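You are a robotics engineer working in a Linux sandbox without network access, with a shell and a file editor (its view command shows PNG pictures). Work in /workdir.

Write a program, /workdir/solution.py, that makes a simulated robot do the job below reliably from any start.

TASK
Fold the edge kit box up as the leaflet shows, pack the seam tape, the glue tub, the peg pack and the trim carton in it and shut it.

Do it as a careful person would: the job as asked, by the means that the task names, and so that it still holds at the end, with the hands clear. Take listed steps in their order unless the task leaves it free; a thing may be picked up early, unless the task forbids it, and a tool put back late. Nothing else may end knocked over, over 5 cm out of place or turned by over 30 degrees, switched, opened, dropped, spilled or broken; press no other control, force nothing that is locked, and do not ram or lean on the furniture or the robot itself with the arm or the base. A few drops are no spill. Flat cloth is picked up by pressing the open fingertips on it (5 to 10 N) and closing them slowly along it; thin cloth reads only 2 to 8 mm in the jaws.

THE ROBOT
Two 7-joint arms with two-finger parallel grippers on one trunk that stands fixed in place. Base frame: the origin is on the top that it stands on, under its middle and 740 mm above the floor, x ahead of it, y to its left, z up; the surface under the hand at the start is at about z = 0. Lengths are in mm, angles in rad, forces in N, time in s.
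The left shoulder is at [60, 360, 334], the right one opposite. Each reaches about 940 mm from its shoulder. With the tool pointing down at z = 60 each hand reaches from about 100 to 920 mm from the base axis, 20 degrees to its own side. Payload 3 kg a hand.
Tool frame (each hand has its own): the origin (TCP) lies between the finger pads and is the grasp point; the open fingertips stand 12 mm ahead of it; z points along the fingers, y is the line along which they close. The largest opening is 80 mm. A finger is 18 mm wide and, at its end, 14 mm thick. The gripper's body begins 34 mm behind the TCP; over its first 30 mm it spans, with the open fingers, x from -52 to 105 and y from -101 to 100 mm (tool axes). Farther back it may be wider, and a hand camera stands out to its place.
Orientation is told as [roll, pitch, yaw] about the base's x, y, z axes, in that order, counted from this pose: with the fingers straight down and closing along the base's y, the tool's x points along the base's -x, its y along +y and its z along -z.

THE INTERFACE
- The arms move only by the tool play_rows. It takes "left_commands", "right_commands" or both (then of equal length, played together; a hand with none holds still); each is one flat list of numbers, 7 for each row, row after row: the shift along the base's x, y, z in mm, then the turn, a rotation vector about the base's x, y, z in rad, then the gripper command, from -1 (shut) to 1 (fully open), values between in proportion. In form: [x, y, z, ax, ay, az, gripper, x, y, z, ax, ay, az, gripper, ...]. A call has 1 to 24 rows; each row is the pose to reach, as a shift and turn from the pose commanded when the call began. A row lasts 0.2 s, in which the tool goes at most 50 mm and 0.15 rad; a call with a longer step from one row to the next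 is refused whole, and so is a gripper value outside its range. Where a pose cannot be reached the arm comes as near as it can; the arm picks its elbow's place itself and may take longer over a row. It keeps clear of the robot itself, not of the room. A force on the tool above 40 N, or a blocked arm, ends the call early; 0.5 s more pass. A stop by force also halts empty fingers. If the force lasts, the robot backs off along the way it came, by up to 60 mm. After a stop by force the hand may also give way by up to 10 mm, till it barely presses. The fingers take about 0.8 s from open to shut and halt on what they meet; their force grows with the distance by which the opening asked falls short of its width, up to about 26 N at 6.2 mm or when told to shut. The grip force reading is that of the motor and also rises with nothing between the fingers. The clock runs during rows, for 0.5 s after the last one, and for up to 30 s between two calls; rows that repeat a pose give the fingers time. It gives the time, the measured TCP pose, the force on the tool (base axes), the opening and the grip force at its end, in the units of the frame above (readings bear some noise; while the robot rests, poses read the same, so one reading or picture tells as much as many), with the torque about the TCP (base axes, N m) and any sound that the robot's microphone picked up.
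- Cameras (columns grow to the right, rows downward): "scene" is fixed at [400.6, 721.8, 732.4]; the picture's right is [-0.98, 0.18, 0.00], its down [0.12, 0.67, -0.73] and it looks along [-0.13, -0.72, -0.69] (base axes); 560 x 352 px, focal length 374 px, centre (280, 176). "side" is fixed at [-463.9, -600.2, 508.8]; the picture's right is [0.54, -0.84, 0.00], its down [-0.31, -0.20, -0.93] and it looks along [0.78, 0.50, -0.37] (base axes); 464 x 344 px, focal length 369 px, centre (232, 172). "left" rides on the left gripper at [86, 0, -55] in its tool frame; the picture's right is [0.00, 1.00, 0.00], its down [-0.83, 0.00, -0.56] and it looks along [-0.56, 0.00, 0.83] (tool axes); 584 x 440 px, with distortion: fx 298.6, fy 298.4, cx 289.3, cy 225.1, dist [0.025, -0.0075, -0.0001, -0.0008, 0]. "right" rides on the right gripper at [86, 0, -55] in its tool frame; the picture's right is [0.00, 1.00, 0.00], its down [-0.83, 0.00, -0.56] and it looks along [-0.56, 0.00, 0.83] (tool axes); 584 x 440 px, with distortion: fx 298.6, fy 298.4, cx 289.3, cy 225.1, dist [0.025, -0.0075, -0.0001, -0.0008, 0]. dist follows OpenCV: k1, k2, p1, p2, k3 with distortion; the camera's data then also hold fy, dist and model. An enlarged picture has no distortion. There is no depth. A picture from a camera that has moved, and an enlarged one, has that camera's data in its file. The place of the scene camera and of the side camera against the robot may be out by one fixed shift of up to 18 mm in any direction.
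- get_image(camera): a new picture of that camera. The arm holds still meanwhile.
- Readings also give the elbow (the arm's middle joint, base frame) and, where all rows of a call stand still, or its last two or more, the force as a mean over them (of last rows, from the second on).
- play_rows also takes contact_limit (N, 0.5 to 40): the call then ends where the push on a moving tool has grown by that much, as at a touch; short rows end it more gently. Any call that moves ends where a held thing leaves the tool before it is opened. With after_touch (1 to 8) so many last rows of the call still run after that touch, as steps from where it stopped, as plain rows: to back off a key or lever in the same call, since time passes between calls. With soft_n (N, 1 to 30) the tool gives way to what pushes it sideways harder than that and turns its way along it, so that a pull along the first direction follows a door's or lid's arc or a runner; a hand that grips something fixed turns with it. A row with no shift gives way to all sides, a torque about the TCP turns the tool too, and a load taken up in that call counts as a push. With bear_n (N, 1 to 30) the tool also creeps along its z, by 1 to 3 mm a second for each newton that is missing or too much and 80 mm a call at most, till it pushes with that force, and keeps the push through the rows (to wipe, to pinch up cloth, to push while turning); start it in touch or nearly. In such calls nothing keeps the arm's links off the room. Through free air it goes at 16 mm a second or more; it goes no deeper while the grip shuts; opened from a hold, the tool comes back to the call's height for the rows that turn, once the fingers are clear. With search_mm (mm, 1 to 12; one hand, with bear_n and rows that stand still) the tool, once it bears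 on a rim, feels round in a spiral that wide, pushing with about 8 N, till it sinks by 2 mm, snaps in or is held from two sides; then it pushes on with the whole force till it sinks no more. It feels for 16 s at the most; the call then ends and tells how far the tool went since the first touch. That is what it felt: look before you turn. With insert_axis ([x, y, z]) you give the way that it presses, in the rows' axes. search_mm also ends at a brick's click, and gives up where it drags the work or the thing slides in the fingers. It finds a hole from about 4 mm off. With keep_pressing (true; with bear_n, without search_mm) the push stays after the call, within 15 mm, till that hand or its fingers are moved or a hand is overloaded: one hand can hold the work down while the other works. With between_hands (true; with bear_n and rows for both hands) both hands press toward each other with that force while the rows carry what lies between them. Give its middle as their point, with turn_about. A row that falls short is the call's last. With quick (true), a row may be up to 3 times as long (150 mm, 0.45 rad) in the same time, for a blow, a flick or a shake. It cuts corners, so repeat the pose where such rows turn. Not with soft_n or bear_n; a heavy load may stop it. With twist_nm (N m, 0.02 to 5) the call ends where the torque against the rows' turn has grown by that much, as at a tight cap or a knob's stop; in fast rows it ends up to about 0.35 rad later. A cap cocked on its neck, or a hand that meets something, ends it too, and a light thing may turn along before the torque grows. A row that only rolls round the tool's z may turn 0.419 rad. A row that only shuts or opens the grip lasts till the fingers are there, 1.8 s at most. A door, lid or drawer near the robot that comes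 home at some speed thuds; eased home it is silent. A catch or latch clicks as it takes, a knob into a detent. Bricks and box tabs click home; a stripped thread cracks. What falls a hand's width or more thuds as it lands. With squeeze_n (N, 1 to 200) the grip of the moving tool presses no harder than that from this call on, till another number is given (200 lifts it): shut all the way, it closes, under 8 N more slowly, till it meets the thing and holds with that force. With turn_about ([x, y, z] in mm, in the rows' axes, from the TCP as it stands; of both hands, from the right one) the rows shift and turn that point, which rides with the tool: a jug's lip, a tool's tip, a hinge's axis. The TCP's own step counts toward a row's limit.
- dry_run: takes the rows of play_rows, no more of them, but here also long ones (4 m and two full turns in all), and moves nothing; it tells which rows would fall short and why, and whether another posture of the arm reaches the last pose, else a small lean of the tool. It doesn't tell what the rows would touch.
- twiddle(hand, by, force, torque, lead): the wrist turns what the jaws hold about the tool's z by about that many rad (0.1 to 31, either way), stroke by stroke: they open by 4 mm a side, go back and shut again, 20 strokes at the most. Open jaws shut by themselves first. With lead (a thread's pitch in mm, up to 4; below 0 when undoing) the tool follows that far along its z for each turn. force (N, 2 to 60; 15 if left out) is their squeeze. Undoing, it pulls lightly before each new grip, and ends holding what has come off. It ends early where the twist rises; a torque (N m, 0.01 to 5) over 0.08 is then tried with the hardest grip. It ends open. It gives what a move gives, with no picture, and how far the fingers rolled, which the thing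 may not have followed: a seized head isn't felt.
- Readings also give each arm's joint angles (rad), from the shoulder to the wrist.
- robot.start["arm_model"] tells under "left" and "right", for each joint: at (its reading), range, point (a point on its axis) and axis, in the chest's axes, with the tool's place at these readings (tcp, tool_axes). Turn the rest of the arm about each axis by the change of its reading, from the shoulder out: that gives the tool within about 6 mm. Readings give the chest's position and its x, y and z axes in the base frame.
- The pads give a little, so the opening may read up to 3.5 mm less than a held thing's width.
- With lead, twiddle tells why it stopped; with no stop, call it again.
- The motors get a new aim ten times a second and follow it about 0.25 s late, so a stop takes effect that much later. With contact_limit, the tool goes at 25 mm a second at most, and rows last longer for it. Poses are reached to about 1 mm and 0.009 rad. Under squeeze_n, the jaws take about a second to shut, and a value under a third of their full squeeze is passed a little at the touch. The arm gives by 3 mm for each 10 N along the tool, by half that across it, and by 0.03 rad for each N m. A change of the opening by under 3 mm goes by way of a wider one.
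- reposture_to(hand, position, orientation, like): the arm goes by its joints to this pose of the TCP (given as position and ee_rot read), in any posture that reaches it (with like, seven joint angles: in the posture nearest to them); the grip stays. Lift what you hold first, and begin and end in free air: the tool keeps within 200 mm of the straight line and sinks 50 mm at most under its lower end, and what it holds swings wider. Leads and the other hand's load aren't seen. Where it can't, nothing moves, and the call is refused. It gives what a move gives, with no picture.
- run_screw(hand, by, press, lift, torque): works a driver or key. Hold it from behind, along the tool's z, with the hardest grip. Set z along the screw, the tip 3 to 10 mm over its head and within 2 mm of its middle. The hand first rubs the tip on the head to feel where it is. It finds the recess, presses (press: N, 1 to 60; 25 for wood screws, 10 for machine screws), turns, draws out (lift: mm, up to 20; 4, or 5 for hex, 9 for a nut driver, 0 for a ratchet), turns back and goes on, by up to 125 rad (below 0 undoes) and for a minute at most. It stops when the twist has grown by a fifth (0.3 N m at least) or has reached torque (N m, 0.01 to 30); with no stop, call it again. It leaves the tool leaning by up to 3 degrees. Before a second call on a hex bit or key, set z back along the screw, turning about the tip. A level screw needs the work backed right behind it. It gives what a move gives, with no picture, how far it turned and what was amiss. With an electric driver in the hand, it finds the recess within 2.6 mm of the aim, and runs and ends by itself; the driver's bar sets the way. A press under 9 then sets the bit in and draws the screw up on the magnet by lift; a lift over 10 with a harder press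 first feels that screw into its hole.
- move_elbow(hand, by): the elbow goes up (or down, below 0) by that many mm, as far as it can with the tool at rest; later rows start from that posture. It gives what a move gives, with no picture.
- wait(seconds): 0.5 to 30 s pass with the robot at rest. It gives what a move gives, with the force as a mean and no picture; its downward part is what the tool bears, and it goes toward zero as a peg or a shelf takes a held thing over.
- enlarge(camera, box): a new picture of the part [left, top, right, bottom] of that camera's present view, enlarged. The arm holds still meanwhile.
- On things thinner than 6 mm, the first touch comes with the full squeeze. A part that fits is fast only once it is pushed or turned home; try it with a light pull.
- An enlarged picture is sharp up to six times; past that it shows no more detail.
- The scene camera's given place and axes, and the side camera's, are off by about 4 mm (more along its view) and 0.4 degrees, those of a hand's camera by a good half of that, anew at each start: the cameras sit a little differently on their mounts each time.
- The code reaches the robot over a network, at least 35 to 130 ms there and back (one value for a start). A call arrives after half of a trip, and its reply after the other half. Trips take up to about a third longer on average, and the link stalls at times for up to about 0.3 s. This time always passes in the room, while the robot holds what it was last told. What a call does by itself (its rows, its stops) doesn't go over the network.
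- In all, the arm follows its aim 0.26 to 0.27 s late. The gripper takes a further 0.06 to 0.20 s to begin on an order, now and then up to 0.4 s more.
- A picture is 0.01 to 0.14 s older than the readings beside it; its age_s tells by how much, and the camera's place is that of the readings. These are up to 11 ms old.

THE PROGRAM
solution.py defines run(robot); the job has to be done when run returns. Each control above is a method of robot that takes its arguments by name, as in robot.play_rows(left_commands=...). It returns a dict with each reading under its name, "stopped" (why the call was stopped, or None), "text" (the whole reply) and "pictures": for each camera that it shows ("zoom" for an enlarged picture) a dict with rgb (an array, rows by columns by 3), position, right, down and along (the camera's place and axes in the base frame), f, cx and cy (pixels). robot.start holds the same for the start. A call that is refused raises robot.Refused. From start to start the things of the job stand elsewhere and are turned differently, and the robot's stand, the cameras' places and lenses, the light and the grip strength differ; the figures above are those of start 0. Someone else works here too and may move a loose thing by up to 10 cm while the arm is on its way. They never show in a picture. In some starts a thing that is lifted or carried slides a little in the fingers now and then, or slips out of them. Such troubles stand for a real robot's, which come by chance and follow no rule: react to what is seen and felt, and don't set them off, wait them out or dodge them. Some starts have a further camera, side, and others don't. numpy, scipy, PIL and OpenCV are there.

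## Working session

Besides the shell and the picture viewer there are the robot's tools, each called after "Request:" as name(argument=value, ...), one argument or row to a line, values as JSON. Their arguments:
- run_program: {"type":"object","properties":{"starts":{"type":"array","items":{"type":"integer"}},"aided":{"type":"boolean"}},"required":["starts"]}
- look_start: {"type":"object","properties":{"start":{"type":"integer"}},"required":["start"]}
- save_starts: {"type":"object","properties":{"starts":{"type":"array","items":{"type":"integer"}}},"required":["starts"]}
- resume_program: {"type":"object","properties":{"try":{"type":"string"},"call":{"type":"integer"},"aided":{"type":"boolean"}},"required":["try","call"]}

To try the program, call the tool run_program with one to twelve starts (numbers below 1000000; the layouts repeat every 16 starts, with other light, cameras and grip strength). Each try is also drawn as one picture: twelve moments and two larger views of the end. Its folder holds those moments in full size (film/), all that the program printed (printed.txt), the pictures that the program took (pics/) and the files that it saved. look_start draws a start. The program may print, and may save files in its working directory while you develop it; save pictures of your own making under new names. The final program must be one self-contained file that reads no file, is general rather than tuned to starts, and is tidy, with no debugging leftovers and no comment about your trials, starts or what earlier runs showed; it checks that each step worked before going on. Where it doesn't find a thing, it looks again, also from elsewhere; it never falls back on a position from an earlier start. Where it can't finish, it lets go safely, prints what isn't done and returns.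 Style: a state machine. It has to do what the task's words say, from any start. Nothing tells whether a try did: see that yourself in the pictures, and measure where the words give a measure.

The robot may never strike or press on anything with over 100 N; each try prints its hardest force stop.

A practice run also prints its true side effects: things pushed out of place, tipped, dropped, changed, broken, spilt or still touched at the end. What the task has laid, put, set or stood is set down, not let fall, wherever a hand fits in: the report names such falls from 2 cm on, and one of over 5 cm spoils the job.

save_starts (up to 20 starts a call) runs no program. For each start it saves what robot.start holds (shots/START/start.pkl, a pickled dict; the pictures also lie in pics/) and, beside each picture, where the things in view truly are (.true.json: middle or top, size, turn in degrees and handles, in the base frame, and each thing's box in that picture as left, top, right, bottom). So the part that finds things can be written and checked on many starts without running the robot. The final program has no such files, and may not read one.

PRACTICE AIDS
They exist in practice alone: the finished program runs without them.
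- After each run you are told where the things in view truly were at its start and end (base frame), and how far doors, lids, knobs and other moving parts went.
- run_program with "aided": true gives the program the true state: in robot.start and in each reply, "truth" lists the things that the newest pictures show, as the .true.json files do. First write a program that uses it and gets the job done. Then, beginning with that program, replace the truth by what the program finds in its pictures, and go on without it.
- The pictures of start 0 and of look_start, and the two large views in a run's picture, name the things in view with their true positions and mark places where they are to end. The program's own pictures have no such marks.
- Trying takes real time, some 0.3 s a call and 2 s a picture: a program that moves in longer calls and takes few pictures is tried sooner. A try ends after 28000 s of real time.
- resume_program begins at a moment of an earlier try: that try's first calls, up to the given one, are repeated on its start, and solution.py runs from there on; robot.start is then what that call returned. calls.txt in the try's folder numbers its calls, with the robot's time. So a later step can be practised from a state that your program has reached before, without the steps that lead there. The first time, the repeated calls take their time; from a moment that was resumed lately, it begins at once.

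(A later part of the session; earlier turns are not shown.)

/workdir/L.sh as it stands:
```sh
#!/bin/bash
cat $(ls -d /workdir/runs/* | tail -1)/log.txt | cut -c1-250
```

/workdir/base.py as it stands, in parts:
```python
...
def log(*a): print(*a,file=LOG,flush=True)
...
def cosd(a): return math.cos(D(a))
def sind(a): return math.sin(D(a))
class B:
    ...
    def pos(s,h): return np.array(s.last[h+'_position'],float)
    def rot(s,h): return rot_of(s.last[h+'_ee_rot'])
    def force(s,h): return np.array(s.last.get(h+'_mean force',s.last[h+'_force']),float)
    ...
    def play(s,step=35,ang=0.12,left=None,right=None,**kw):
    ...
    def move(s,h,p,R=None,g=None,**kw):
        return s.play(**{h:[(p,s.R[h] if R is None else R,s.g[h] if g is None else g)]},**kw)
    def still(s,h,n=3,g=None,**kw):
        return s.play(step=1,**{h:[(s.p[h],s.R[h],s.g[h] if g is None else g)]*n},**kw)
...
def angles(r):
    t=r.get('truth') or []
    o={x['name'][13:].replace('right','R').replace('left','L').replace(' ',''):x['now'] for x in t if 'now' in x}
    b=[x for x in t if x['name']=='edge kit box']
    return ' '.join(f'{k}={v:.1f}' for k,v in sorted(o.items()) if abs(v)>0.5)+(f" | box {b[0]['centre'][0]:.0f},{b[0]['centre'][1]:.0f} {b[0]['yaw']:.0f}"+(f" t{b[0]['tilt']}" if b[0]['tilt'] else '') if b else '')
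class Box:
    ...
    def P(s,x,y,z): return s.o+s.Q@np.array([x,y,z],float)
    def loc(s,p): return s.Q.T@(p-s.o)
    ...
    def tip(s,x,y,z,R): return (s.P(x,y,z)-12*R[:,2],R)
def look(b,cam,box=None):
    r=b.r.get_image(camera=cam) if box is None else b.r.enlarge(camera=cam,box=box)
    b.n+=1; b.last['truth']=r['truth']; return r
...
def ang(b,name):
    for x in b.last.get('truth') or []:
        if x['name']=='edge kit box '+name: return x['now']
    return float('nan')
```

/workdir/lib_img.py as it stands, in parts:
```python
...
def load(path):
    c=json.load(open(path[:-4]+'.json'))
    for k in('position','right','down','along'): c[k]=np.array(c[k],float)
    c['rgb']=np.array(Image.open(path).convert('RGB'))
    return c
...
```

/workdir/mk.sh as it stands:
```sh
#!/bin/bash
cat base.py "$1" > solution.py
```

Request:
run_program(
  starts=[1],
  aided=true,
)

```text
start 1: the program ran to its end; ended at 220 s after 92 calls; force stops 0; side effects: edge box is still touched; edge box right side is still touched; picture: runs/024_start1/film.png
truly, at the start (base frame, mm): edge kit box middle [246.0, -175.0, 2.0], turned 19.0 degrees; seam tape middle [248.0, -511.0, 10.0], turned 173.0 degrees; edge kit box inside top [245.0, -173.0, 3.0], turned 19.0 degrees; glue tub middle [141.0, -576.0, 12.0], turned -8.0 degrees; peg pack middle [412.0, -487.0, 11.0], turned 135.0 degrees; trim carton middle [255.0, -629.0, 10.0], turned 100.0 degrees; box leaflet middle [570.0, -217.0, 133.0], turned -91.0 degrees; edge kit box right back ear middle [316.0, -39.0, 2.0], turned to 0.0 degrees (shut 90.0, open 0.0); edge kit box inner wall middle [299.0, -328.0, 2.0], turned to 0.0 degrees (shut 90.0, open 0.0); edge kit box right side middle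 [351.0, -138.0, 2.0], turned to 0.0 degrees (shut 90.0, open 0.0); edge kit box wall top middle [290.0, -302.0, 2.0], turned to -0.0 degrees (shut 90.0, open 0.0); edge kit box right front ear middle [386.0, -240.0, 2.0], turned to -0.0 degrees (shut 90.0, open 0.0); edge kit box right lid wing middle [272.0, 57.0, 2.0], turned to 0.0 degrees (shut 90.0, open 0.0); edge kit box front wall middle [280.0, -275.0, 2.0], turned to -0.0 degrees (shut 90.0, open 0.0); edge kit box left front ear middle [176.0, -313.0, 2.0], turned to -0.0 degrees (shut 90.0, open 0.0); edge kit box back wall middle [211.0, -75.0, 2.0], turned to -0.0 degrees (shut 90.0, open 0.0)
truly, at the end (base frame, mm): edge kit box middle [244.0, -182.0, 1.0], turned 17.0 degrees; seam tape middle [248.0, -511.0, 10.0], turned 173.0 degrees; edge kit box inside top [243.0, -180.0, 3.0], turned 17.0 degrees; glue tub middle [141.0, -576.0, 12.0], turned -8.0 degrees; peg pack middle [412.0, -487.0, 11.0], turned 135.0 degrees; trim carton middle [255.0, -629.0, 10.0], turned 100.0 degrees; edge kit box right side middle [317.0, -160.0, 24.0], turned to 113.3 degrees (shut 90.0, open 0.0); edge kit box back wall middle [213.0, -80.0, 2.0], turned to 0.2 degrees (shut 90.0, open 0.0); edge kit box right front ear middle [350.0, -262.0, 25.0], turned to -3.6 degrees (shut 90.0, open 0.0); edge kit box left side middle [137.0, -214.0, 2.0], turned to 0.2 degrees (shut 90.0, open 0.0); edge kit box left back ear middle [107.0, -113.0, 2.0], turned to 0.2 degrees (shut 90.0, open 0.0); edge kit box right back ear middle [288.0, -58.0, 25.0], turned to -3.6 degrees (shut 90.0, open 0.0); edge kit box front wall middle [275.0, -284.0, 2.0], turned to -0.0 degrees (shut 90.0, open 0.0); edge kit box wall top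 middle [283.0, -310.0, 2.0], turned to -0.0 degrees (shut 90.0, open 0.0); edge kit box lid middle [183.0, 16.0, 2.0], turned to -0.2 degrees (shut 90.0, open 0.0); edge kit box inner wall middle [291.0, -337.0, 2.0], turned to -0.0 degrees (shut 90.0, open 0.0)
truly, parts that move: edge kit box right back ear turns from 90 (shut) to 0 (open) degrees: 0 at the start, -16.9 to 0.1 on the way, -3.6 at the end; edge kit box inner wall turns from 90 (shut) to 0 (open) degrees: 0 at the start, 0 to 0 on the way, -0 at the end; edge kit box right side turns from 90 (shut) to 0 (open) degrees: 0 at the start, 0 to 142.4 on the way, 113.3 at the end; edge kit box wall top turns from 90 (shut) to 0 (open) degrees: -0 at the start, -0 to -0 on the way, -0 at the end; edge kit box right front ear turns from 90 (shut) to 0 (open) degrees: -0 at the start, -16.9 to -0 on the way, -3.6 at the end; edge kit box right lid wing turns from 90 (shut) to 0 (open) degrees: 0 at the start, 0 to 0 on the way, 0 at the end; edge kit box front wall turns from 90 (shut) to 0 (open) degrees: -0 at the start, -0 to -0 on the way, -0 at the end; edge kit box left front ear turns from 90 (shut) to 0 (open) degrees: -0 at the start, -0 to -0 on the way, -0 at the end
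```

```bash
cd /workdir; ./L.sh
```

```text
3 touch L R(53.8,-257.0,238.1) F(0.1,0.4,0.2) L(-20.6,44.7,5.7) F(0.1,-0.0,0.5) |  | box 246,-175 19
4 bear R(53.8,-257.0,238.2) F(-0.1,-0.1,-0.0) L(-20.7,43.1,5.3) F(0.4,7.9,19.2) |  | box 246,-176 19
9 down A [139.7  32.9   1.1] B [144.5 -71.6   2. ] F [-0.2 -0.2 -0.5] T [-0.01, -0.02, 0.04]  | box 246,-177 19
10 touch A [135.   33.1   1.2] B [139.8 -71.4   2.1] F [ 0.6 -0.2  0. ] T [0.0, 0.02, -0.02]  | box 246,-177 19
11 bear A [134.5  32.8   2.4] B [138.  -71.7   3.2] F [ 6.3 -1.  -0. ] T [0.03, -0.06, -0.31] Rside=1.3 | box 246,-178 19
12 roll A [133.6  32.7   6.2] B [139.1 -71.7   3.5] F [ 8.7 -0.5 -0.7] T [-0.06, -0.12, -0.41] Rside=5.6 | box 246,-178 19
13 yaw0 A [133.9  33.1   6.1] B [134.5 -71.4   2.2] F [ 7.5 -2.1 -0.4] T [0.0, -0.08, -0.26] Rside=5.1 | box 246,-178 19
14 yaw-3 A [136.3  32.    5.7] B [133.2 -72.4   1.8] F [ 6.7 -3.2 -0.6] T [0.04, -0.05, 0.37] Rside=4.6 | box 245,-179 19
15 lift 12 A [135.   31.9  11.9] B [131.6 -72.5   8.3] F [ 8.5 -5.2 -2. ] T [0.06, -0.13, 0.53] Rside=12.2 | box 245,-179 19
16 lift 20 A [132.5  31.4  18.2] B [129.1 -73.1  14.6] F [ 9.2 -5.4 -1.7] T [0.07, -0.12, 0.52] Rside=19.6 | box 244,-179 18
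17 lift 30 A [128.7  32.   26.9] B [125.3 -72.5  23.3] F [ 8.7 -4.6 -0.2] T [0.01, -0.07, 0.43] Rside=30.7 | box 244,-179 18
18 lift 40 A [124.4  31.9  33.6] B [120.5 -72.6  30.1] F [ 7.  -4.   0.6] T [-0.03, -0.03, 0.35] Rside=40.4 | box 244,-179 18
19 released A [146.   33.   32.1] B [141.2 -71.5  28.7] F [-0.2  0.3 -0.7] T [0.02, -0.01, 0.0] Rside=15.7 | box 244,-180 18
23 again R(154.8,-38.7,6.7) F(0.9,-0.2,0.2) L(-22.2,40.8,5.2) F(-4.2,4.3,22.6) | Rside=15.7 | box 245,-180 18
24 touch R(143.7,-38.6,7.5) F(1.8,-0.4,0.5) L(-22.3,40.7,5.2) F(-4.0,3.4,23.7) | Rside=16.2 | box 245,-180 18
25 bear R(142.0,-38.6,8.3) F(5.4,-0.3,1.2) L(-22.3,40.7,5.2) F(-4.1,3.6,23.3) | Rside=16.9 | box 245,-180 18
26 lift 40 R(132.8,-39.3,25.5) F(6.1,-2.3,-0.5) L(-22.4,40.5,5.2) F(-3.0,4.8,25.2) | Rside=40.4 | box 244,-180 18
28 push 45 R(133.7,-39.3,25.5) F(3.1,0.8,-1.5) L(-22.4,40.4,5.2) F(-3.0,4.0,25.7) | Rside=40.4 | box 244,-180 18
30 push 60 R(124.2,-39.6,34.1) F(4.4,0.9,-0.3) L(-22.6,40.2,5.2) F(-2.8,3.5,25.6) | Rside=55.2 | box 244,-180 18
31 released R(142.2,-39.7,12.4) F(1.1,0.6,0.8) L(-22.6,40.2,5.2) F(-2.5,3.2,25.6) | Rside=26.6 | box 244,-180 18
31 5 s later R(142.2,-39.6,12.5) F(0.0,0.0,0.1) L(-22.5,40.2,5.2) F(-2.8,3.2,25.4) | Rside=26.6 | box 244,-180 18
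33 push 25 R(142.2,-39.6,12.5) F(-0.1,-0.2,0.1) L(-22.5,40.1,5.2) F(-2.8,3.3,25.6) | Rside=26.6 | box 244,-180 18
35 push 40 R(136.2,-39.0,22.9) F(1.3,1.2,-0.9) L(-22.5,40.1,5.2) F(-2.6,2.8,25.4) | Rside=35.9 | box 244,-181 18
37 push 55 R(127.4,-39.7,32.0) F(4.1,0.2,0.5) L(-22.6,39.9,5.2) F(-2.6,2.5,25.1) | Rside=50.1 | box 244,-181 18
39 push 70 R(116.4,-39.8,38.9) F(5.7,-0.2,3.6) L(-22.6,39.9,5.2) F(-2.6,2.3,25.1) | Rside=64.7 | box 244,-181 18
41 push 85 R(104.3,-39.0,37.7) F(4.2,1.0,3.8) L(-22.6,39.8,5.2) F(-2.7,2.0,25.1) | Rside=80.7 | box 244,-181 18
43 push 90 R(99.7,-39.0,37.6) F(3.1,0.7,2.4) L(-22.6,39.8,5.2) F(-2.6,2.3,24.9) | Rside=86.6 | box 244,-181 18
44 released R(140.9,-39.2,12.5) F(0.0,-0.5,0.6) L(-22.5,39.8,5.2) F(-2.7,1.8,24.7) | Rside=46.4 | box 244,-181 18
44 5 s later R(140.8,-39.2,12.5) F(-0.1,0.0,0.1) L(-22.5,39.8,5.2) F(-2.6,2.0,25.0) | Rside=46.4 | box 244,-181 18
46 push 45 R(131.7,-39.3,25.3) F(-0.2,0.0,0.2) L(-22.5,39.8,5.2) F(-2.3,1.9,25.1) | Rside=46.4 | box 244,-181 18
48 push 60 R(122.6,-38.9,33.6) F(1.8,-1.7,0.9) L(-22.5,39.8,5.2) F(-2.1,2.0,25.0) | Rside=57.7 | box 244,-181 18
50 push 75 R(111.9,-38.8,37.5) F(2.8,-0.0,2.5) L(-22.5,39.8,5.2) F(-2.3,1.9,25.0) | Rside=71.5 | box 244,-181 18
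52 push 90 R(99.5,-39.0,37.3) F(2.9,1.4,-0.2) L(-22.3,39.5,5.4) F(-2.5,2.0,24.5) | Rside=86.9 | box 244,-181 18
54 push 105 R(89.0,-39.8,40.2) F(3.6,0.3,-2.2) L(-22.4,39.4,5.4) F(-2.5,1.6,24.8) | Rside=101.5 | box 244,-181 18
55 released R(136.1,-40.1,23.1) F(-0.5,0.1,0.1) L(-22.4,39.4,5.4) F(-2.2,0.7,24.6) | Rside=55.2 | box 244,-181 18
55 5 s later R(136.1,-40.3,23.2) F(0.0,-0.1,-0.1) L(-22.3,39.4,5.4) F(-2.3,1.4,24.7) | Rside=55.2 | box 244,-181 18
57 push 55 R(125.5,-39.3,31.9) F(0.1,-0.4,-0.0) L(-22.3,39.4,5.4) F(-2.5,1.0,24.8) | Rside=55.2 | box 244,-181 18
59 push 70 R(114.3,-39.4,37.2) F(1.4,1.0,1.2) L(-22.3,39.4,5.4) F(-2.1,1.1,24.9) | Rside=69.0 | box 244,-181 18
61 push 85 R(102.7,-39.9,37.5) F(2.0,-0.2,1.7) L(-22.2,39.3,5.4) F(-2.3,1.2,24.7) | Rside=83.1 | box 244,-181 18
63 push 100 R(92.0,-39.2,40.7) F(2.8,1.5,-1.1) L(-22.2,39.2,5.4) F(-2.3,1.2,24.7) | Rside=96.9 | box 244,-181 18
65 push 115 R(85.7,-39.1,39.7) F(10.4,-0.7,7.2) L(-22.4,39.2,5.4) F(-4.1,1.2,24.4) | Rside=104.3 | box 244,-182 17
67 push 120 R(78.4,-39.3,37.1) F(2.1,0.6,3.2) L(-23.1,39.4,5.2) F(-3.9,1.0,24.7) | Rside=115.3 | box 243,-182 17
68 released R(125.5,-39.4,31.4) F(0.5,0.6,0.1) L(-23.1,39.4,5.2) F(-3.5,1.2,25.6) | Rside=112.5 | box 243,-182 17
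68 5 s later R(125.4,-39.5,31.4) F(0.1,0.1,0.1) L(-23.0,39.3,5.2) F(-3.5,0.7,24.7) | Rside=112.5 | box 243,-182 17
70 push 110 R(84.2,-39.7,38.7) F(-0.0,0.2,-0.1) L(-23.0,39.3,5.2) F(-3.2,0.8,24.8) | Rside=112.3 | box 243,-182 17
72 push 125 R(76.0,-39.0,35.7) F(2.8,-0.4,1.6) L(-22.9,39.4,5.2) F(-3.4,0.8,24.4) | Rside=119.6 | box 243,-182 17
74 push 135 R(70.4,-38.7,31.6) F(0.9,-0.7,4.4) L(-22.8,39.3,5.2) F(-3.3,0.9,24.9) | Rside=130.0 | box 243,-182 17
75 released R(114.4,-39.2,37.3) F(-0.4,-0.1,0.2) L(-22.8,39.3,5.2) F(-3.5,0.5,24.2) | Rside=113.1 | box 243,-182 17
75 5 s later R(114.4,-39.1,37.3) F(0.1,0.0,0.0) L(-22.8,39.3,5.2) F(-3.1,0.7,24.6) | Rside=113.1 | box 243,-182 17
77 push 110 R(83.7,-39.0,38.8) F(-0.1,0.2,-0.1) L(-22.7,39.3,5.2) F(-2.8,0.8,24.5) | Rside=113.0 | box 244,-182 17
79 push 125 R(75.7,-39.1,34.8) F(2.7,0.4,0.3) L(-22.7,39.3,5.2) F(-3.0,0.6,24.5) | Rside=120.7 | box 244,-182 17
81 push 140 R(68.0,-39.2,28.9) F(2.0,1.4,5.0) L(-22.7,39.3,5.2) F(-3.0,0.6,24.6) | Rbackear=-2.0 Rfrontear=-2.0 Rside=135.4 | box 244,-182 17
83 push 150 R(64.4,-39.2,25.0) F(3.1,-2.0,10.1) L(-22.6,39.3,5.2) F(-3.0,0.6,24.1) | Rbackear=-16.9 Rfrontear=-16.9 Rside=142.4 | box 244,-182 17
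84 released R(102.1,-39.7,38.0) F(0.1,-0.0,-0.5) L(-22.6,39.3,5.2) F(-2.5,1.3,24.5) | Rbackear=-3.6 Rfrontear=-3.6 Rside=113.5 | box 244,-182 17
84 5 s later R(102.1,-39.7,38.1) F(0.0,-0.0,0.0) L(-22.6,39.3,5.2) F(-2.8,0.5,24.6) | Rbackear=-3.6 Rfrontear=-3.6 Rside=113.4 | box 244,-182 17
84 30 s later R(102.0,-39.6,38.1) F(0.0,0.0,0.0) L(-22.4,39.3,5.1) F(-2.4,0.5,24.6) | Rbackear=-3.6 Rfrontear=-3.6 Rside=113.3 | box 244,-182 17
```

```bash
cd /workdir
cat > e.py <<'EOF'
def run(robot):
    b=B(robot); X=Box(robot.start)
    rep=lambda t:log(b.n,t,X.loc(b.pos('right')+12*b.rot('right')[:,2]),X.Q.T@b.force('right'),angles(b.last))
    RL=X.R(-90,15,90)
    b.play(left=[X.tip(-22,40,15,RL),X.tip(-65,40,15,RL)],step=10)
    b.move('left',*X.tip(-65,40,-2,RL),contact_limit=3,step=2)
    b.still('left',4,bear_n=25,keep_pressing=True)
    look(b,'right'); X=Box(b.last)
    Y=-40
    def edge(x,y,z,lean=0):
        R=X.R(90,lean,0); return (X.P(x,y,z)-12*R[:,2]-12.3*R[:,1],R)
    def at(t):
        if t<=90: return edge(86.5+49*cosd(t)+1.5*sind(t),Y,min(38,49*sind(t)-8))
        r=40
        return edge(86.5+r*cosd(t)+1.5*sind(t),Y,1.5+r*sind(t)-1.5*cosd(t))
    def cyc(t,hold=0):
        b.play(right=[at(u) for u in range(55,t+1,5)],step=4); b.still('right',3); rep(f'push {t}')
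        if hold: b.last=robot.wait(seconds=hold); rep('held')
        b.play(right=[at(u) for u in range(t,50,-5)],step=4); rep('released')
    cyc(125); cyc(125); cyc(125,30); cyc(140); cyc(140,30)
    b.last=robot.wait(seconds=30); rep('30 s later')
    def inn(t,r=38): return edge(86.5+r*cosd(t)-1.5*sind(t)-24.6,Y,1.5+r*sind(t)+1.5*cosd(t))
    b.play(right=[edge(125,Y,70),edge(55,Y,70),inn(95)],step=15)
    for t in (60,40,20,3):
        b.play(right=[inn(u) for u in list(range(95,t,-5))+[t]],step=4); b.still('right',3); rep(f'back {t}')
        b.play(right=[inn(u) for u in range(t,96,5)],step=4); rep('released')
    b.play(right=[edge(55,Y,70),edge(150,Y,70),at(20)],step=15)
    b.play(right=[at(u) for u in range(20,56,5)],step=4)
    cyc(95)
EOF
./mk.sh e.py; grep -n "" runs/024_start1/calls.txt | sed -n '54,60p' | cut -c1-150
```

```text
54:54 108.4 s play_rows
55:55 109.9 s play_rows
56:56 111.1 s play_rows
57:57 115.6 s play_rows
58:58 121.2 s wait
59:59 122.8 s play_rows
60:60 124.1 s play_rows
```

Request:
resume_program(
  try="runs/024_start1",
  call=58,
  aided=true,
)

```text
start 1: the program ran to its end; ended at 313 s after 41 calls; force stops 0; side effects: edge box is still touched; picture: runs/025_start1/film.png
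truly, at the start (base frame, mm): edge kit box middle [246.0, -175.0, 2.0], turned 19.0 degrees; seam tape middle [248.0, -511.0, 10.0], turned 173.0 degrees; edge kit box inside top [245.0, -173.0, 3.0], turned 19.0 degrees; glue tub middle [141.0, -576.0, 12.0], turned -8.0 degrees; peg pack middle [412.0, -487.0, 11.0], turned 135.0 degrees; trim carton middle [255.0, -629.0, 10.0], turned 100.0 degrees; box leaflet middle [570.0, -217.0, 133.0], turned -91.0 degrees; edge kit box right back ear middle [316.0, -39.0, 2.0], turned to 0.0 degrees (shut 90.0, open 0.0); edge kit box inner wall middle [299.0, -328.0, 2.0], turned to 0.0 degrees (shut 90.0, open 0.0); edge kit box right side middle [351.0, -138.0, 2.0], turned to 0.0 degrees (shut 90.0, open 0.0); edge kit box wall top middle [290.0, -302.0, 2.0], turned to -0.0 degrees (shut 90.0, open 0.0); edge kit box right front ear middle [386.0, -240.0, 2.0], turned to -0.0 degrees (shut 90.0, open 0.0); edge kit box right lid wing middle [272.0, 57.0, 2.0], turned to 0.0 degrees (shut 90.0, open 0.0); edge kit box front wall middle [280.0, -275.0, 2.0], turned to -0.0 degrees (shut 90.0, open 0.0); edge kit box left front ear middle [176.0, -313.0, 2.0], turned to -0.0 degrees (shut 90.0, open 0.0); edge kit box back wall middle [211.0, -75.0, 2.0], turned to -0.0 degrees (shut 90.0, open 0.0)
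truly, at the end (base frame, mm): edge kit box middle [235.0, -192.0, 2.0], turned 16.0 degrees; seam tape middle [248.0, -511.0, 10.0], turned 173.0 degrees; edge kit box inside top [235.0, -191.0, 3.0], turned 16.0 degrees; glue tub middle [141.0, -576.0, 12.0], turned -8.0 degrees; peg pack middle [412.0, -487.0, 11.0], turned 135.0 degrees; trim carton middle [255.0, -629.0, 10.0], turned 100.0 degrees; edge kit box right side middle [339.0, -162.0, 13.0], turned to 26.9 degrees (shut 90.0, open 0.0); edge kit box left side middle [129.0, -224.0, 2.0], turned to 0.2 degrees (shut 90.0, open 0.0); edge kit box back wall middle [205.0, -90.0, 2.0], turned to 0.2 degrees (shut 90.0, open 0.0); edge kit box right front ear middle [370.0, -265.0, 13.0], turned to -0.2 degrees (shut 90.0, open 0.0); edge kit box left back ear middle [99.0, -122.0, 2.0], turned to 0.3 degrees (shut 90.0, open 0.0); edge kit box right back ear middle [309.0, -60.0, 12.0], turned to -0.1 degrees (shut 90.0, open 0.0); edge kit box front wall middle [265.0, -294.0, 2.0], turned to 0.0 degrees (shut 90.0, open 0.0); edge kit box left front ear middle [159.0, -327.0, 2.0], turned to -0.0 degrees (shut 90.0, open 0.0); edge kit box wall top middle [273.0, -321.0, 2.0], turned to 0.0 degrees (shut 90.0, open 0.0); edge kit box lid middle [177.0, 7.0, 2.0], turned to -0.2 degrees (shut 90.0, open 0.0)
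truly, parts that move: edge kit box right back ear turns from 90 (shut) to 0 (open) degrees: 0 at the start, -5.3 to 0.1 on the way, -0.1 at the end; edge kit box inner wall turns from 90 (shut) to 0 (open) degrees: 0 at the start, 0 to 0 on the way, 0 at the end; edge kit box right side turns from 90 (shut) to 0 (open) degrees: 0 at the start, 0 to 137.2 on the way, 26.9 at the end; edge kit box wall top turns from 90 (shut) to 0 (open) degrees: -0 at the start, -0 to -0 on the way, 0 at the end; edge kit box right front ear turns from 90 (shut) to 0 (open) degrees: -0 at the start, -5.3 to -0 on the way, -0.2 at the end; edge kit box right lid wing turns from 90 (shut) to 0 (open) degrees: 0 at the start, 0 to 0 on the way, 0 at the end; edge kit box front wall turns from 90 (shut) to 0 (open) degrees: -0 at the start, -0 to 0.1 on the way, 0 at the end; edge kit box left front ear turns from 90 (shut) to 0 (open) degrees: -0 at the start, -0 to -0 on the way, -0 at the end
```

```bash
cd /workdir; ./L.sh
```

```text
6 push 125 [ 77.8 -40.   35.4] [ 1.7 -3.3  3.2] Rside=123.7 | box 235,-189 17
7 released [129.2 -39.5  32.1] [-0.   0.6 -0.3] Rside=66.5 | box 235,-189 17
9 push 125 [ 77.1 -40.6  35. ] [ 2.1 -1.   2.6] Rside=123.7 | box 235,-190 17
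10 released [127.7 -39.4  32.2] [0.4 0.1 0.2] Rside=70.1 | box 235,-190 17
12 push 125 [ 77.3 -39.7  35.8] [1.8 0.4 3. ] Rside=122.8 | box 235,-190 17
12 held [ 77.3 -40.1  35.6] [ 1.7 -0.8  2.6] Rside=122.8 | box 235,-191 17
13 released [128.1 -40.   32.1] [ 0.2 -1.1 -0.4] Rside=72.3 | box 235,-191 17
15 push 140 [ 69.7 -40.   29. ] [ 1.6 -2.   7. ] Rbackear=-5.3 Rfrontear=-5.3 Rside=137.2 | box 235,-191 16
16 released [128.4 -40.5  31.6] [-0.1  0.  -0.6] Rbackear=-0.9 Rfrontear=-0.9 Rside=77.9 | box 235,-191 16
18 push 140 [ 70.  -40.5  29.4] [3.1 1.2 4. ] Rbackear=-3.6 Rfrontear=-3.6 Rside=136.3 | box 235,-191 16
18 held [ 69.5 -41.2  29.3] [ 2.7 -0.3  4.3] Rbackear=-3.8 Rfrontear=-3.8 Rside=136.4 | box 235,-192 16
19 released [127.7 -39.6  32. ] [-0.2  0.2  0.2] Rbackear=-1.0 Rfrontear=-1.0 Rside=80.9 | box 235,-192 16
19 30 s later [127.7 -39.5  32.2] [-0. -0.  0.] Rbackear=-1.0 Rfrontear=-1.0 Rside=80.8 | box 235,-192 16
22 back 60 [ 91.1 -39.5  35.4] [-0.5  0.1 -0.1] Rbackear=-1.0 Rfrontear=-1.0 Rside=56.5 | box 235,-192 16
23 released [ 69.4 -40.7  39.6] [-0.4  0.2  0.4] Rbackear=-1.0 Rfrontear=-1.0 Rside=64.8 | box 235,-192 16
25 back 40 [102.2 -39.8  27.5] [-0.9 -0.6  0.6] Rbackear=-1.0 Rfrontear=-1.0 Rside=37.2 | box 235,-192 16
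26 released [ 69.  -40.4  39.5] [ 0.4 -0.2 -0.3] Rbackear=-1.0 Rfrontear=-1.0 Rside=60.5 | box 235,-192 16
28 back 20 [109.2 -39.7  16.2] [ 0.4 -0.3  1.8] Rbackear=-1.0 Rfrontear=-1.0 Rside=18.5 | box 235,-192 16
29 released [ 68.7 -39.6  38.5] [ 0.1 -0.4 -0.4] Rbackear=-1.0 Rfrontear=-1.0 Rside=42.2 | box 235,-192 16
31 back 3 [111.7 -40.4   5.7] [-0.7 -0.5  1.1] Rside=3.4 | box 235,-192 16
32 released [ 70.5 -39.9  39.9] [0.2 0.1 0.8] Rside=26.8 | box 235,-192 16
   NOTE ['right hand out of reach, approached as far as the arm can: row 3 (row 3: the arm would meet the other arm; short by 7.0 mm and 0.0 rad)', 'the left wrist leant on something, up to 10 N']
   NOTE ['the left wrist leant on something, up to 12 N']
37 push 95 [ 96.5 -38.6  41.6] [ 0. -0. -0.] Rside=26.9 | box 235,-192 16
38 released [127.3 -38.7  33. ] [-0.3  0.4  0.2] Rside=26.9 | box 235,-192 16
```

```bash
cd /workdir; python - <<'EOF'
s=open('e.py').read()
i=s.index("    cyc(125); cyc(125)")
s=s[:i]+'''    for k in range(12):
        b.play(right=[at(u) for u in range(60,126,5)],step=8); b.last=robot.wait(seconds=1); f=X.Q.T@b.force('right'); a=ang(b,'right side')
        b.play(right=[at(u) for u in range(125,55,-5)],step=8); log(k,a,round(f[0]*sind(a)-f[2]*cosd(a),2),ang(b,'right side'))
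    def inn(t,r=38): return edge(86.5+r*cosd(t)-1.5*sind(t)-24.6,Y,1.5+r*sind(t)+1.5*cosd(t))
    b.play(right=[edge(125,Y,70),edge(55,Y,70),inn(100)],step=15)
    for t in (60,50,40):
        b.play(right=[inn(u) for u in list(range(95,t,-5))+[t]],step=4); b.last=robot.wait(seconds=1); rep(f'back {t}')
        b.play(right=[inn(u) for u in range(t,96,5)],step=4); rep('released')
'''
s=s.replace("RL=X.R(-90,15,90)","RL=X.R(-90,20,90)")
open('e.py','w').write(s)
EOF
./mk.sh e.py
```

```text
(no output)
```

Request:
resume_program(
  try="runs/024_start1",
  call=58,
  aided=true,
)

```text
start 1: the program ran to its end; ended at 220 s after 50 calls; force stops 0; side effects: edge box is still touched; picture: runs/026_start1/film.png
truly, at the start (base frame, mm): edge kit box middle [246.0, -175.0, 2.0], turned 19.0 degrees; seam tape middle [248.0, -511.0, 10.0], turned 173.0 degrees; edge kit box inside top [245.0, -173.0, 3.0], turned 19.0 degrees; glue tub middle [141.0, -576.0, 12.0], turned -8.0 degrees; peg pack middle [412.0, -487.0, 11.0], turned 135.0 degrees; trim carton middle [255.0, -629.0, 10.0], turned 100.0 degrees; box leaflet middle [570.0, -217.0, 133.0], turned -91.0 degrees; edge kit box right back ear middle [316.0, -39.0, 2.0], turned to 0.0 degrees (shut 90.0, open 0.0); edge kit box inner wall middle [299.0, -328.0, 2.0], turned to 0.0 degrees (shut 90.0, open 0.0); edge kit box right side middle [351.0, -138.0, 2.0], turned to 0.0 degrees (shut 90.0, open 0.0); edge kit box wall top middle [290.0, -302.0, 2.0], turned to -0.0 degrees (shut 90.0, open 0.0); edge kit box right front ear middle [386.0, -240.0, 2.0], turned to -0.0 degrees (shut 90.0, open 0.0); edge kit box right lid wing middle [272.0, 57.0, 2.0], turned to 0.0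 degrees (shut 90.0, open 0.0); edge kit box front wall middle [280.0, -275.0, 2.0], turned to -0.0 degrees (shut 90.0, open 0.0); edge kit box left front ear middle [176.0, -313.0, 2.0], turned to -0.0 degrees (shut 90.0, open 0.0); edge kit box back wall middle [211.0, -75.0, 2.0], turned to -0.0 degrees (shut 90.0, open 0.0)
truly, at the end (base frame, mm): edge kit box middle [221.0, -198.0, 2.0], turned 16.0 degrees; seam tape middle [248.0, -511.0, 10.0], turned 173.0 degrees; edge kit box inside top [221.0, -196.0, 3.0], turned 16.0 degrees; glue tub middle [141.0, -576.0, 12.0], turned -8.0 degrees; peg pack middle [412.0, -487.0, 11.0], turned 135.0 degrees; trim carton middle [255.0, -629.0, 10.0], turned 100.0 degrees; edge kit box right side middle [312.0, -171.0, 25.0], turned to 70.7 degrees (shut 90.0, open 0.0); edge kit box back wall middle [191.0, -96.0, 2.0], turned to 0.0 degrees (shut 90.0, open 0.0); edge kit box right front ear middle [342.0, -274.0, 25.0], turned to -0.0 degrees (shut 90.0, open 0.0); edge kit box left side middle [115.0, -229.0, 2.0], turned to 0.2 degrees (shut 90.0, open 0.0); edge kit box left back ear middle [85.0, -128.0, 2.0], turned to 0.2 degrees (shut 90.0, open 0.0); edge kit box front wall middle [251.0, -300.0, 2.0], turned to 0.0 degrees (shut 90.0, open 0.0); edge kit box wall top middle [259.0, -326.0, 2.0], turned to -0.0 degrees (shut 90.0, open 0.0); edge kit box right back ear middle [282.0, -70.0, 25.0], turned to 0.1 degrees (shut 90.0, open 0.0); edge kit box inner wall middle [267.0, -353.0, 2.0], turned to -0.0 degrees (shut 90.0, open 0.0); edge kit box lid middle [163.0, 1.0, 2.0], turned to -0.0 degrees (shut 90.0, open 0.0)
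truly, parts that move: edge kit box right back ear turns from 90 (shut) to 0 (open) degrees: 0 at the start, 0 to 0.1 on the way, 0.1 at the end; edge kit box inner wall turns from 90 (shut) to 0 (open) degrees: 0 at the start, 0 to 0 on the way, -0 at the end; edge kit box right side turns from 90 (shut) to 0 (open) degrees: 0 at the start, 0 to 123.7 on the way, 70.7 at the end; edge kit box wall top turns from 90 (shut) to 0 (open) degrees: -0 at the start, -0 to -0 on the way, -0 at the end; edge kit box right front ear turns from 90 (shut) to 0 (open) degrees: -0 at the start, -0 to -0 on the way, -0 at the end; edge kit box right lid wing turns from 90 (shut) to 0 (open) degrees: 0 at the start, 0 to 0 on the way, 0 at the end; edge kit box front wall turns from 90 (shut) to 0 (open) degrees: -0 at the start, -0 to 0.1 on the way, 0 at the end; edge kit box left front ear turns from 90 (shut) to 0 (open) degrees: -0 at the start, -0 to 0.2 on the way, 0.2 at the end
```

```bash
cd /workdir; ./L.sh
```

```text
0 123.6 3.55 67.0
1 122.6 2.94 69.9
2 122.6 3.12 71.1
3 123.3 3.18 72.0
4 122.7 3.06 72.1
5 122.9 2.57 72.3
6 122.6 2.94 72.3
7 123.7 3.13 72.8
8 121.7 3.03 72.8
9 122.1 2.93 72.8
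10 121.6 3.13 72.8
11 121.3 3.07 72.8
   NOTE ['right hand out of reach, approached as far as the arm can: row 9 (row 9: the arm would meet the other arm; short by 7.0 mm and 0.0 rad)']
   NOTE ['right hand out of reach, approached as far as the arm can: row 1 (row 1: the arm would meet the other arm; short by 3.0 mm and 0.0 rad)']
30 back 60 [ 68.7 -41.1  65.5] [0.1 0.  0.1] Rside=72.8 | box 221,-199 16
   NOTE ['right hand out of reach, approached as far as the arm can: row 6 (row 6: the arm would meet the other arm; short by 3.0 mm and 0.0 rad)', 'the left wrist leant on something, up to 25 N', 'stopped in row 7 (right hand): the arm was blocked (
31 released [ 82.1 -40.   48.2] [ 0.4 -0.5 -0.1] Rside=72.8 | box 221,-198 16
   NOTE ['right hand out of reach, approached as far as the arm can: row 1 (row 1: the arm would meet the other arm; short by 4.0 mm and 0.0 rad)']
32 back 50 [ 81.9 -40.2  48.2] [-0.   0.2 -0.1] Rside=72.8 | box 221,-198 16
   NOTE ['stopped in row 1 (left hand): the arm was blocked (hand on something outside); the commanded pose is now the measured one']
33 released [ 82.1 -40.4  47.9] [ 0.  -0.5  0.2] Rside=72.8 | box 221,-198 16
   NOTE ['right hand out of reach, approached as far as the arm can: row 1 (row 1: the arm would meet the other arm; short by 3.0 mm and 0.0 rad)']
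34 back 40 [ 82.1 -40.4  47.9] [ 0.   0.1 -0.1] Rside=72.7 | box 221,-198 16
   NOTE ['stopped in row 2 (left hand): the arm was blocked (arm near the other arm); the commanded pose is now the measured one']
35 released [ 82.1 -40.5  46.4] [ 0.5 -0.6  0.1] Rside=70.7 | box 221,-198 16
```

```bash
cd /workdir
python - <<'EOF'
import json,glob,pickle,numpy as np
from PIL import Image
ims=[]
for s in range(16):
    fs=sorted(glob.glob(f'shots/{s}/pics/*.true.json'))
    T={}
    for f in fs:
        d=json.load(open(f)); d=d if isinstance(d,list) else d.get('things',d)
        for t in d: T[t['name']]=t
    g=lambda n:(tuple(int(v) for v in (T[n].get('centre') or T[n].get('middle'))[:2])+(int(T[n]['yaw']),)) if n in T else None
    print(s,g('edge kit box'),'leaf',g('box leaflet'),[g(n)[:2] if g(n) else None for n in('seam tape','glue tub','peg pack','trim carton')],[ (n,g(n)) for n in T if not n.startswith(('edge kit','box leaf','seam','glue','peg','trim','goal'))])
    p=glob.glob(f'shots/{s}/pics/*side.png')
    if p: ims.append(Image.open(p[0]).convert('RGB').resize((464,344)))
W=Image.new('RGB',(464*3,344*2))
for i,m in enumerate(ims[:6]): W.paste(m,(464*(i%3),344*(i//3)))
W.save('tmp/sides.png'); print(len(ims))
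S=pickle.load(open('shots/0/start.pkl','rb'))
for h in('left','right'):
    m=S['arm_model'][h]; print(h,m)
EOF
```

```text
0 (216, 85, 27) leaf (580, 83, -99) [(191, -189), (266, -281), (83, -235), (406, -227)] [('fabric bolt', (464, -480, -89))]
1 (246, -175, 19) leaf (570, -217, -91) [(248, -511), (141, -576), (412, -487), (255, -629)] []
2 (215, 113, -25) leaf (577, 42, -88) [(340, -171), (84, -198), (410, -301), (230, -270)] [('fabric bolt', (464, -480, -89))]
3 (210, 135, 2) leaf (596, 262, -84) [(400, -66), (193, -132), (88, -177), (286, -130)] [('fabric bolt', (464, -380, -89))]
4 (268, 132, 17) leaf (546, 258, -84) [(101, -47), (421, -131), (264, -192), (110, -186)] [('fabric bolt', (414, -380, -89))]
5 (216, 161, -8) leaf (585, 271, -90) [(202, -117), (91, -244), (491, -75), (363, -182)] [('fabric bolt', (464, -380, -89))]
6 (248, -240, 24) leaf (600, -224, -91) [(192, -581), (450, -432), (79, -573), (317, -471)] []
7 (325, 174, 36) leaf (608, 180, -90) [(364, -192), (245, -118), (118, -54), (212, -17)] [('fabric bolt', (464, -380, -89))]
8 (211, 160, 6) leaf (567, 170, -90) [(334, -270), (98, -51), (213, -150), (59, -200)] [('fabric bolt', (414, -430, -89))]
9 (355, 158, -9) leaf (594, 137, -96) [(393, -189), (332, -286), (301, -153), (148, -3)] [('fabric bolt', (464, -430, -89))]
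10 (215, 172, -2) leaf (520, 246, -80) [(43, -121), (254, -109), (298, -269), (3, -223)] [('fabric bolt', (414, -430, -89))]
11 (210, 52, 14) leaf (579, 142, -98) [(384, -320), (221, -271), (321, -193), (433, -158)] [('fabric bolt', (464, -480, -89))]
12 (260, 119, 7) leaf (572, 102, -87) [(296, -119), (201, -141), (296, -269), (390, -175)] [('fabric bolt', (464, -430, -89))]
13 (248, 110, -3) leaf (577, 152, -91) [(357, -331), (120, -241), (468, -205), (295, -225)] [('fabric bolt', (464, -480, -89))]
14 (241, 88, 13) leaf (572, 236, -95) [(176, -234), (141, -135), (297, -173), (427, -149)] [('fabric bolt', (464, -380, -89))]
15 (322, 178, 14) leaf (597, 165, -92) [(213, -56), (260, -336), (398, -298), (288, -187)] [('fabric bolt', (464, -480, -89))]
16
left {'at': [0.5702, 0.26965, 0.07487, 1.88164, -0.02391, 0.99117, 0.65537], 'range': [[-2.86234, 2.86234], [-1.72788, 1.72788], [-2.86234, 2.86234], [0.10472, 3.03687], [-2.86234, 2.86234], [-0.57596, 3.12414], [-3.64774, 2.07694]], 'point': [[60.0, 360.0, 0.0], [60.0, 360.0, 0.0], [130.9, 314.6, 304.6], [194.3, 266.6, 282.7], [486.0, 44.8, 141.4], [486.0, 44.8, 141.4], [555.8, -8.9, 34.4]], 'axis': [[0.0, 0.0, -1.0], [0.5398, 0.8418, 0.0], [-0.2243, 0.1438, -0.9639], [0.599, 0.8005, -0.0199], [-0.6633, 0.5099, 0.5478], [0.6095, 0.7928, 0.0001], [0.0, -0.0001, 1.0]], 'slides': [False, False, False, False, False, False, False], 'tcp': [555.8, -8.8, -65.6], 'tool_axes': [[-1.0, 0.0001, 0.0], [0.0001, 1.0, 0.0001], [0.0, 0.0001, -1.0]]}
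right {'at': [-0.41434, -0.46722, 0.00017, 2.51973, 0.0, 1.08909, -0.41417], 'range': [[-2.86234, 2.86234], [-1.72788, 1.72788], [-2.86234, 2.86234], [0.10472, 3.03687], [-2.86234, 2.86234], [-0.57596, 3.12414], [-3.64774, 2.07694]], 'point': [[60.0, -360.0, 0.0], [60.0, -360.0, 0.0], [-70.3, -302.7, 282.2], [-2.9, -332.3, 319.3], [343.7, -484.7, 214.5], [343.7, -484.7, 214.5], [424.2, -520.1, 107.5]], 'axis': [[0.0, 0.0, 1.0], [0.4026, 0.9154, 0.0], [-0.4123, 0.1813, 0.8928], [0.4024, 0.9154, -0.0001], [0.8113, -0.3567, -0.4633], [0.4025, 0.9154, 0.0], [0.0, 0.0, -1.0]], 'slides': [False, False, False, False, False, False, False], 'tcp': [424.2, -520.1, 7.5], 'tool_axes': [[-1.0, 0.0, 0.0], [0.0, 1.0, 0.0], [0.0, 0.0, -1.0]]}
```

View /workdir/tmp/sides.png

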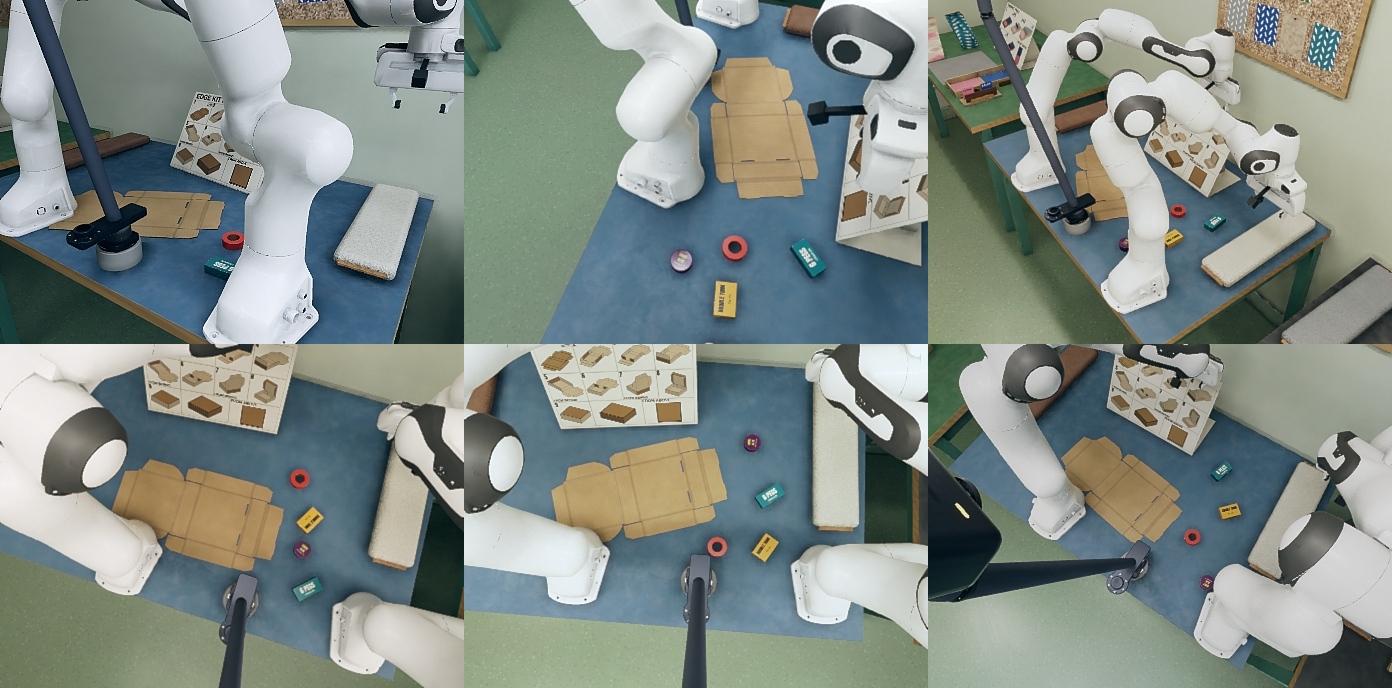

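```bash
cd /workdir; tail -12 runs/025_start1/calls.txt | cut -c1-100; cat > e.py <<'EOF'
def run(robot):
    b=B(robot); look(b,'right'); X=Box(b.last)
    rep=lambda t:log(b.n,t,X.loc(b.pos('right')+12*b.rot('right')[:,2]),X.Q.T@b.force('right'),angles(b.last))
    rep('start')
    Y=-40
    def edge(x,y,z,lean=0):
        R=X.R(90,lean,0); return (X.P(x,y,z)-12*R[:,2]-12.3*R[:,1],R)
    def at(t):
        if t<=90: return edge(86.5+49*cosd(t)+1.5*sind(t),Y,min(38,49*sind(t)-8))
        r=40
        return edge(86.5+r*cosd(t)+1.5*sind(t),Y,1.5+r*sind(t)-1.5*cosd(t))
    b.play(right=[edge(145,Y,42),edge(140,Y,10)],step=10)
    for t in (60,92,110):
        b.play(right=[at(u) for u in list(range(25,t,5))+[t]],step=3)
        for w in (1,10):
            b.last=robot.wait(seconds=w); rep(f'held {t}')
        b.play(right=[at(u) for u in range(t,24,-5)],step=4); rep('released')
EOF
./mk.sh e.py
```

```text
88 284.0 s play_rows
89 285.2 s play_rows
90 288.7 s play_rows
91 292.7 s play_rows
92 294.0 s play_rows
93 297.8 s play_rows
94 299.1 s play_rows
95 304.5 s play_rows
96 306.6 s play_rows
97 309.2 s play_rows
98 310.4 s play_rows
99 313.1 s play_rows
```

Request:
resume_program(
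  try="runs/025_start1",
  call=93,
  aided=true,
)

```text
start 1: the program ran to its end; ended at 362 s after 14 calls; force stops 0; side effects: edge box is still touched; picture: runs/027_start1/film.png
truly, at the start (base frame, mm): edge kit box middle [246.0, -175.0, 2.0], turned 19.0 degrees; seam tape middle [248.0, -511.0, 10.0], turned 173.0 degrees; edge kit box inside top [245.0, -173.0, 3.0], turned 19.0 degrees; glue tub middle [141.0, -576.0, 12.0], turned -8.0 degrees; peg pack middle [412.0, -487.0, 11.0], turned 135.0 degrees; trim carton middle [255.0, -629.0, 10.0], turned 100.0 degrees; box leaflet middle [570.0, -217.0, 133.0], turned -91.0 degrees; edge kit box right back ear middle [316.0, -39.0, 2.0], turned to 0.0 degrees (shut 90.0, open 0.0); edge kit box inner wall middle [299.0, -328.0, 2.0], turned to 0.0 degrees (shut 90.0, open 0.0); edge kit box right side middle [351.0, -138.0, 2.0], turned to 0.0 degrees (shut 90.0, open 0.0); edge kit box wall top middle [290.0, -302.0, 2.0], turned to -0.0 degrees (shut 90.0, open 0.0); edge kit box right front ear middle [386.0, -240.0, 2.0], turned to -0.0 degrees (shut 90.0, open 0.0); edge kit box right lid wing middle [272.0, 57.0, 2.0], turned to 0.0 degrees (shut 90.0, open 0.0); edge kit box front wall middle [280.0, -275.0, 2.0], turned to -0.0 degrees (shut 90.0, open 0.0); edge kit box left front ear middle [176.0, -313.0, 2.0], turned to -0.0 degrees (shut 90.0, open 0.0); edge kit box back wall middle [211.0, -75.0, 2.0], turned to -0.0 degrees (shut 90.0, open 0.0)
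truly, at the end (base frame, mm): edge kit box middle [235.0, -193.0, 2.0], turned 16.0 degrees; seam tape middle [248.0, -511.0, 10.0], turned 173.0 degrees; edge kit box inside top [234.0, -192.0, 3.0], turned 16.0 degrees; glue tub middle [141.0, -576.0, 12.0], turned -8.0 degrees; peg pack middle [412.0, -487.0, 11.0], turned 135.0 degrees; trim carton middle [255.0, -629.0, 10.0], turned 100.0 degrees; edge kit box right side middle [332.0, -165.0, 21.0], turned to 53.8 degrees (shut 90.0, open 0.0); edge kit box left side middle [128.0, -224.0, 2.0], turned to 0.3 degrees (shut 90.0, open 0.0); edge kit box right front ear middle [362.0, -269.0, 21.0], turned to -0.2 degrees (shut 90.0, open 0.0); edge kit box back wall middle [206.0, -91.0, 2.0], turned to 0.2 degrees (shut 90.0, open 0.0); edge kit box left back ear middle [99.0, -122.0, 2.0], turned to 0.4 degrees (shut 90.0, open 0.0); edge kit box front wall middle [264.0, -295.0, 2.0], turned to -0.0 degrees (shut 90.0, open 0.0); edge kit box left front ear middle [158.0, -327.0, 2.0], turned to -0.0 degrees (shut 90.0, open 0.0); edge kit box lid middle [178.0, 6.0, 2.0], turned to -0.2 degrees (shut 90.0, open 0.0); edge kit box left lid wing middle [80.0, -19.0, 2.0], turned to 0.0 degrees (shut 90.0, open 0.0); edge kit box wall top middle [272.0, -322.0, 2.0], turned to 0.0 degrees (shut 90.0, open 0.0)
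truly, parts that move: edge kit box right back ear turns from 90 (shut) to 0 (open) degrees: 0 at the start, -0.1 to 0 on the way, -0.1 at the end; edge kit box inner wall turns from 90 (shut) to 0 (open) degrees: 0 at the start, 0 to 0 on the way, 0 at the end; edge kit box right side turns from 90 (shut) to 0 (open) degrees: 0 at the start, 0 to 137.2 on the way, 53.8 at the end; edge kit box wall top turns from 90 (shut) to 0 (open) degrees: -0 at the start, -0 to -0 on the way, 0 at the end; edge kit box right front ear turns from 90 (shut) to 0 (open) degrees: -0 at the start, -5.3 to -0 on the way, -0.2 at the end; edge kit box right lid wing turns from 90 (shut) to 0 (open) degrees: 0 at the start, 0 to 0 on the way, 0 at the end; edge kit box front wall turns from 90 (shut) to 0 (open) degrees: -0 at the start, -0 to 0.1 on the way, -0 at the end; edge kit box left front ear turns from 90 (shut) to 0 (open) degrees: -0 at the start, -0 to -0 on the way, -0 at the end
```

```bash
cd /workdir; ./L.sh
```

```text
1 start [ 73.5 -35.1  39.7] [ 0.2 -0.3 -0.6] Rside=26.8 | box 235,-192 16
3 held 60 [124.7 -40.1  34.4] [ 0.6  0.1 -0.1] Rside=61.9 | box 235,-192 16
3 held 60 [124.7 -40.1  34.4] [ 0.4 -0.1 -0.4] Rside=61.8 | box 235,-192 16
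4 released [143.4 -40.9  12.5] [-0.1  0.  -0.5] Rside=42.8 | box 235,-192 16
5 held 92 [ 99.3 -40.1  41.4] [ 2.3  0.3 -1.4] Rside=92.8 | box 235,-193 16
5 held 92 [ 99.3 -40.2  41.5] [ 2.1 -0.6 -1.5] Rside=92.8 | box 235,-193 16
6 released [143.7 -40.4  14.7] [ 0.3 -0.5  0.6] Rside=42.8 | box 235,-193 16
7 held 110 [ 87.4 -40.1  39.4] [ 3.7 -0.1 -1.3] Rside=109.8 | box 235,-193 16
7 held 110 [ 87.2 -40.3  39.5] [ 3.3 -0.5 -0.8] Rside=109.9 | box 235,-193 16
8 released [144.2 -39.9  12.3] [-0.2  0.6 -0.6] Rside=53.8 | box 235,-193 16
```

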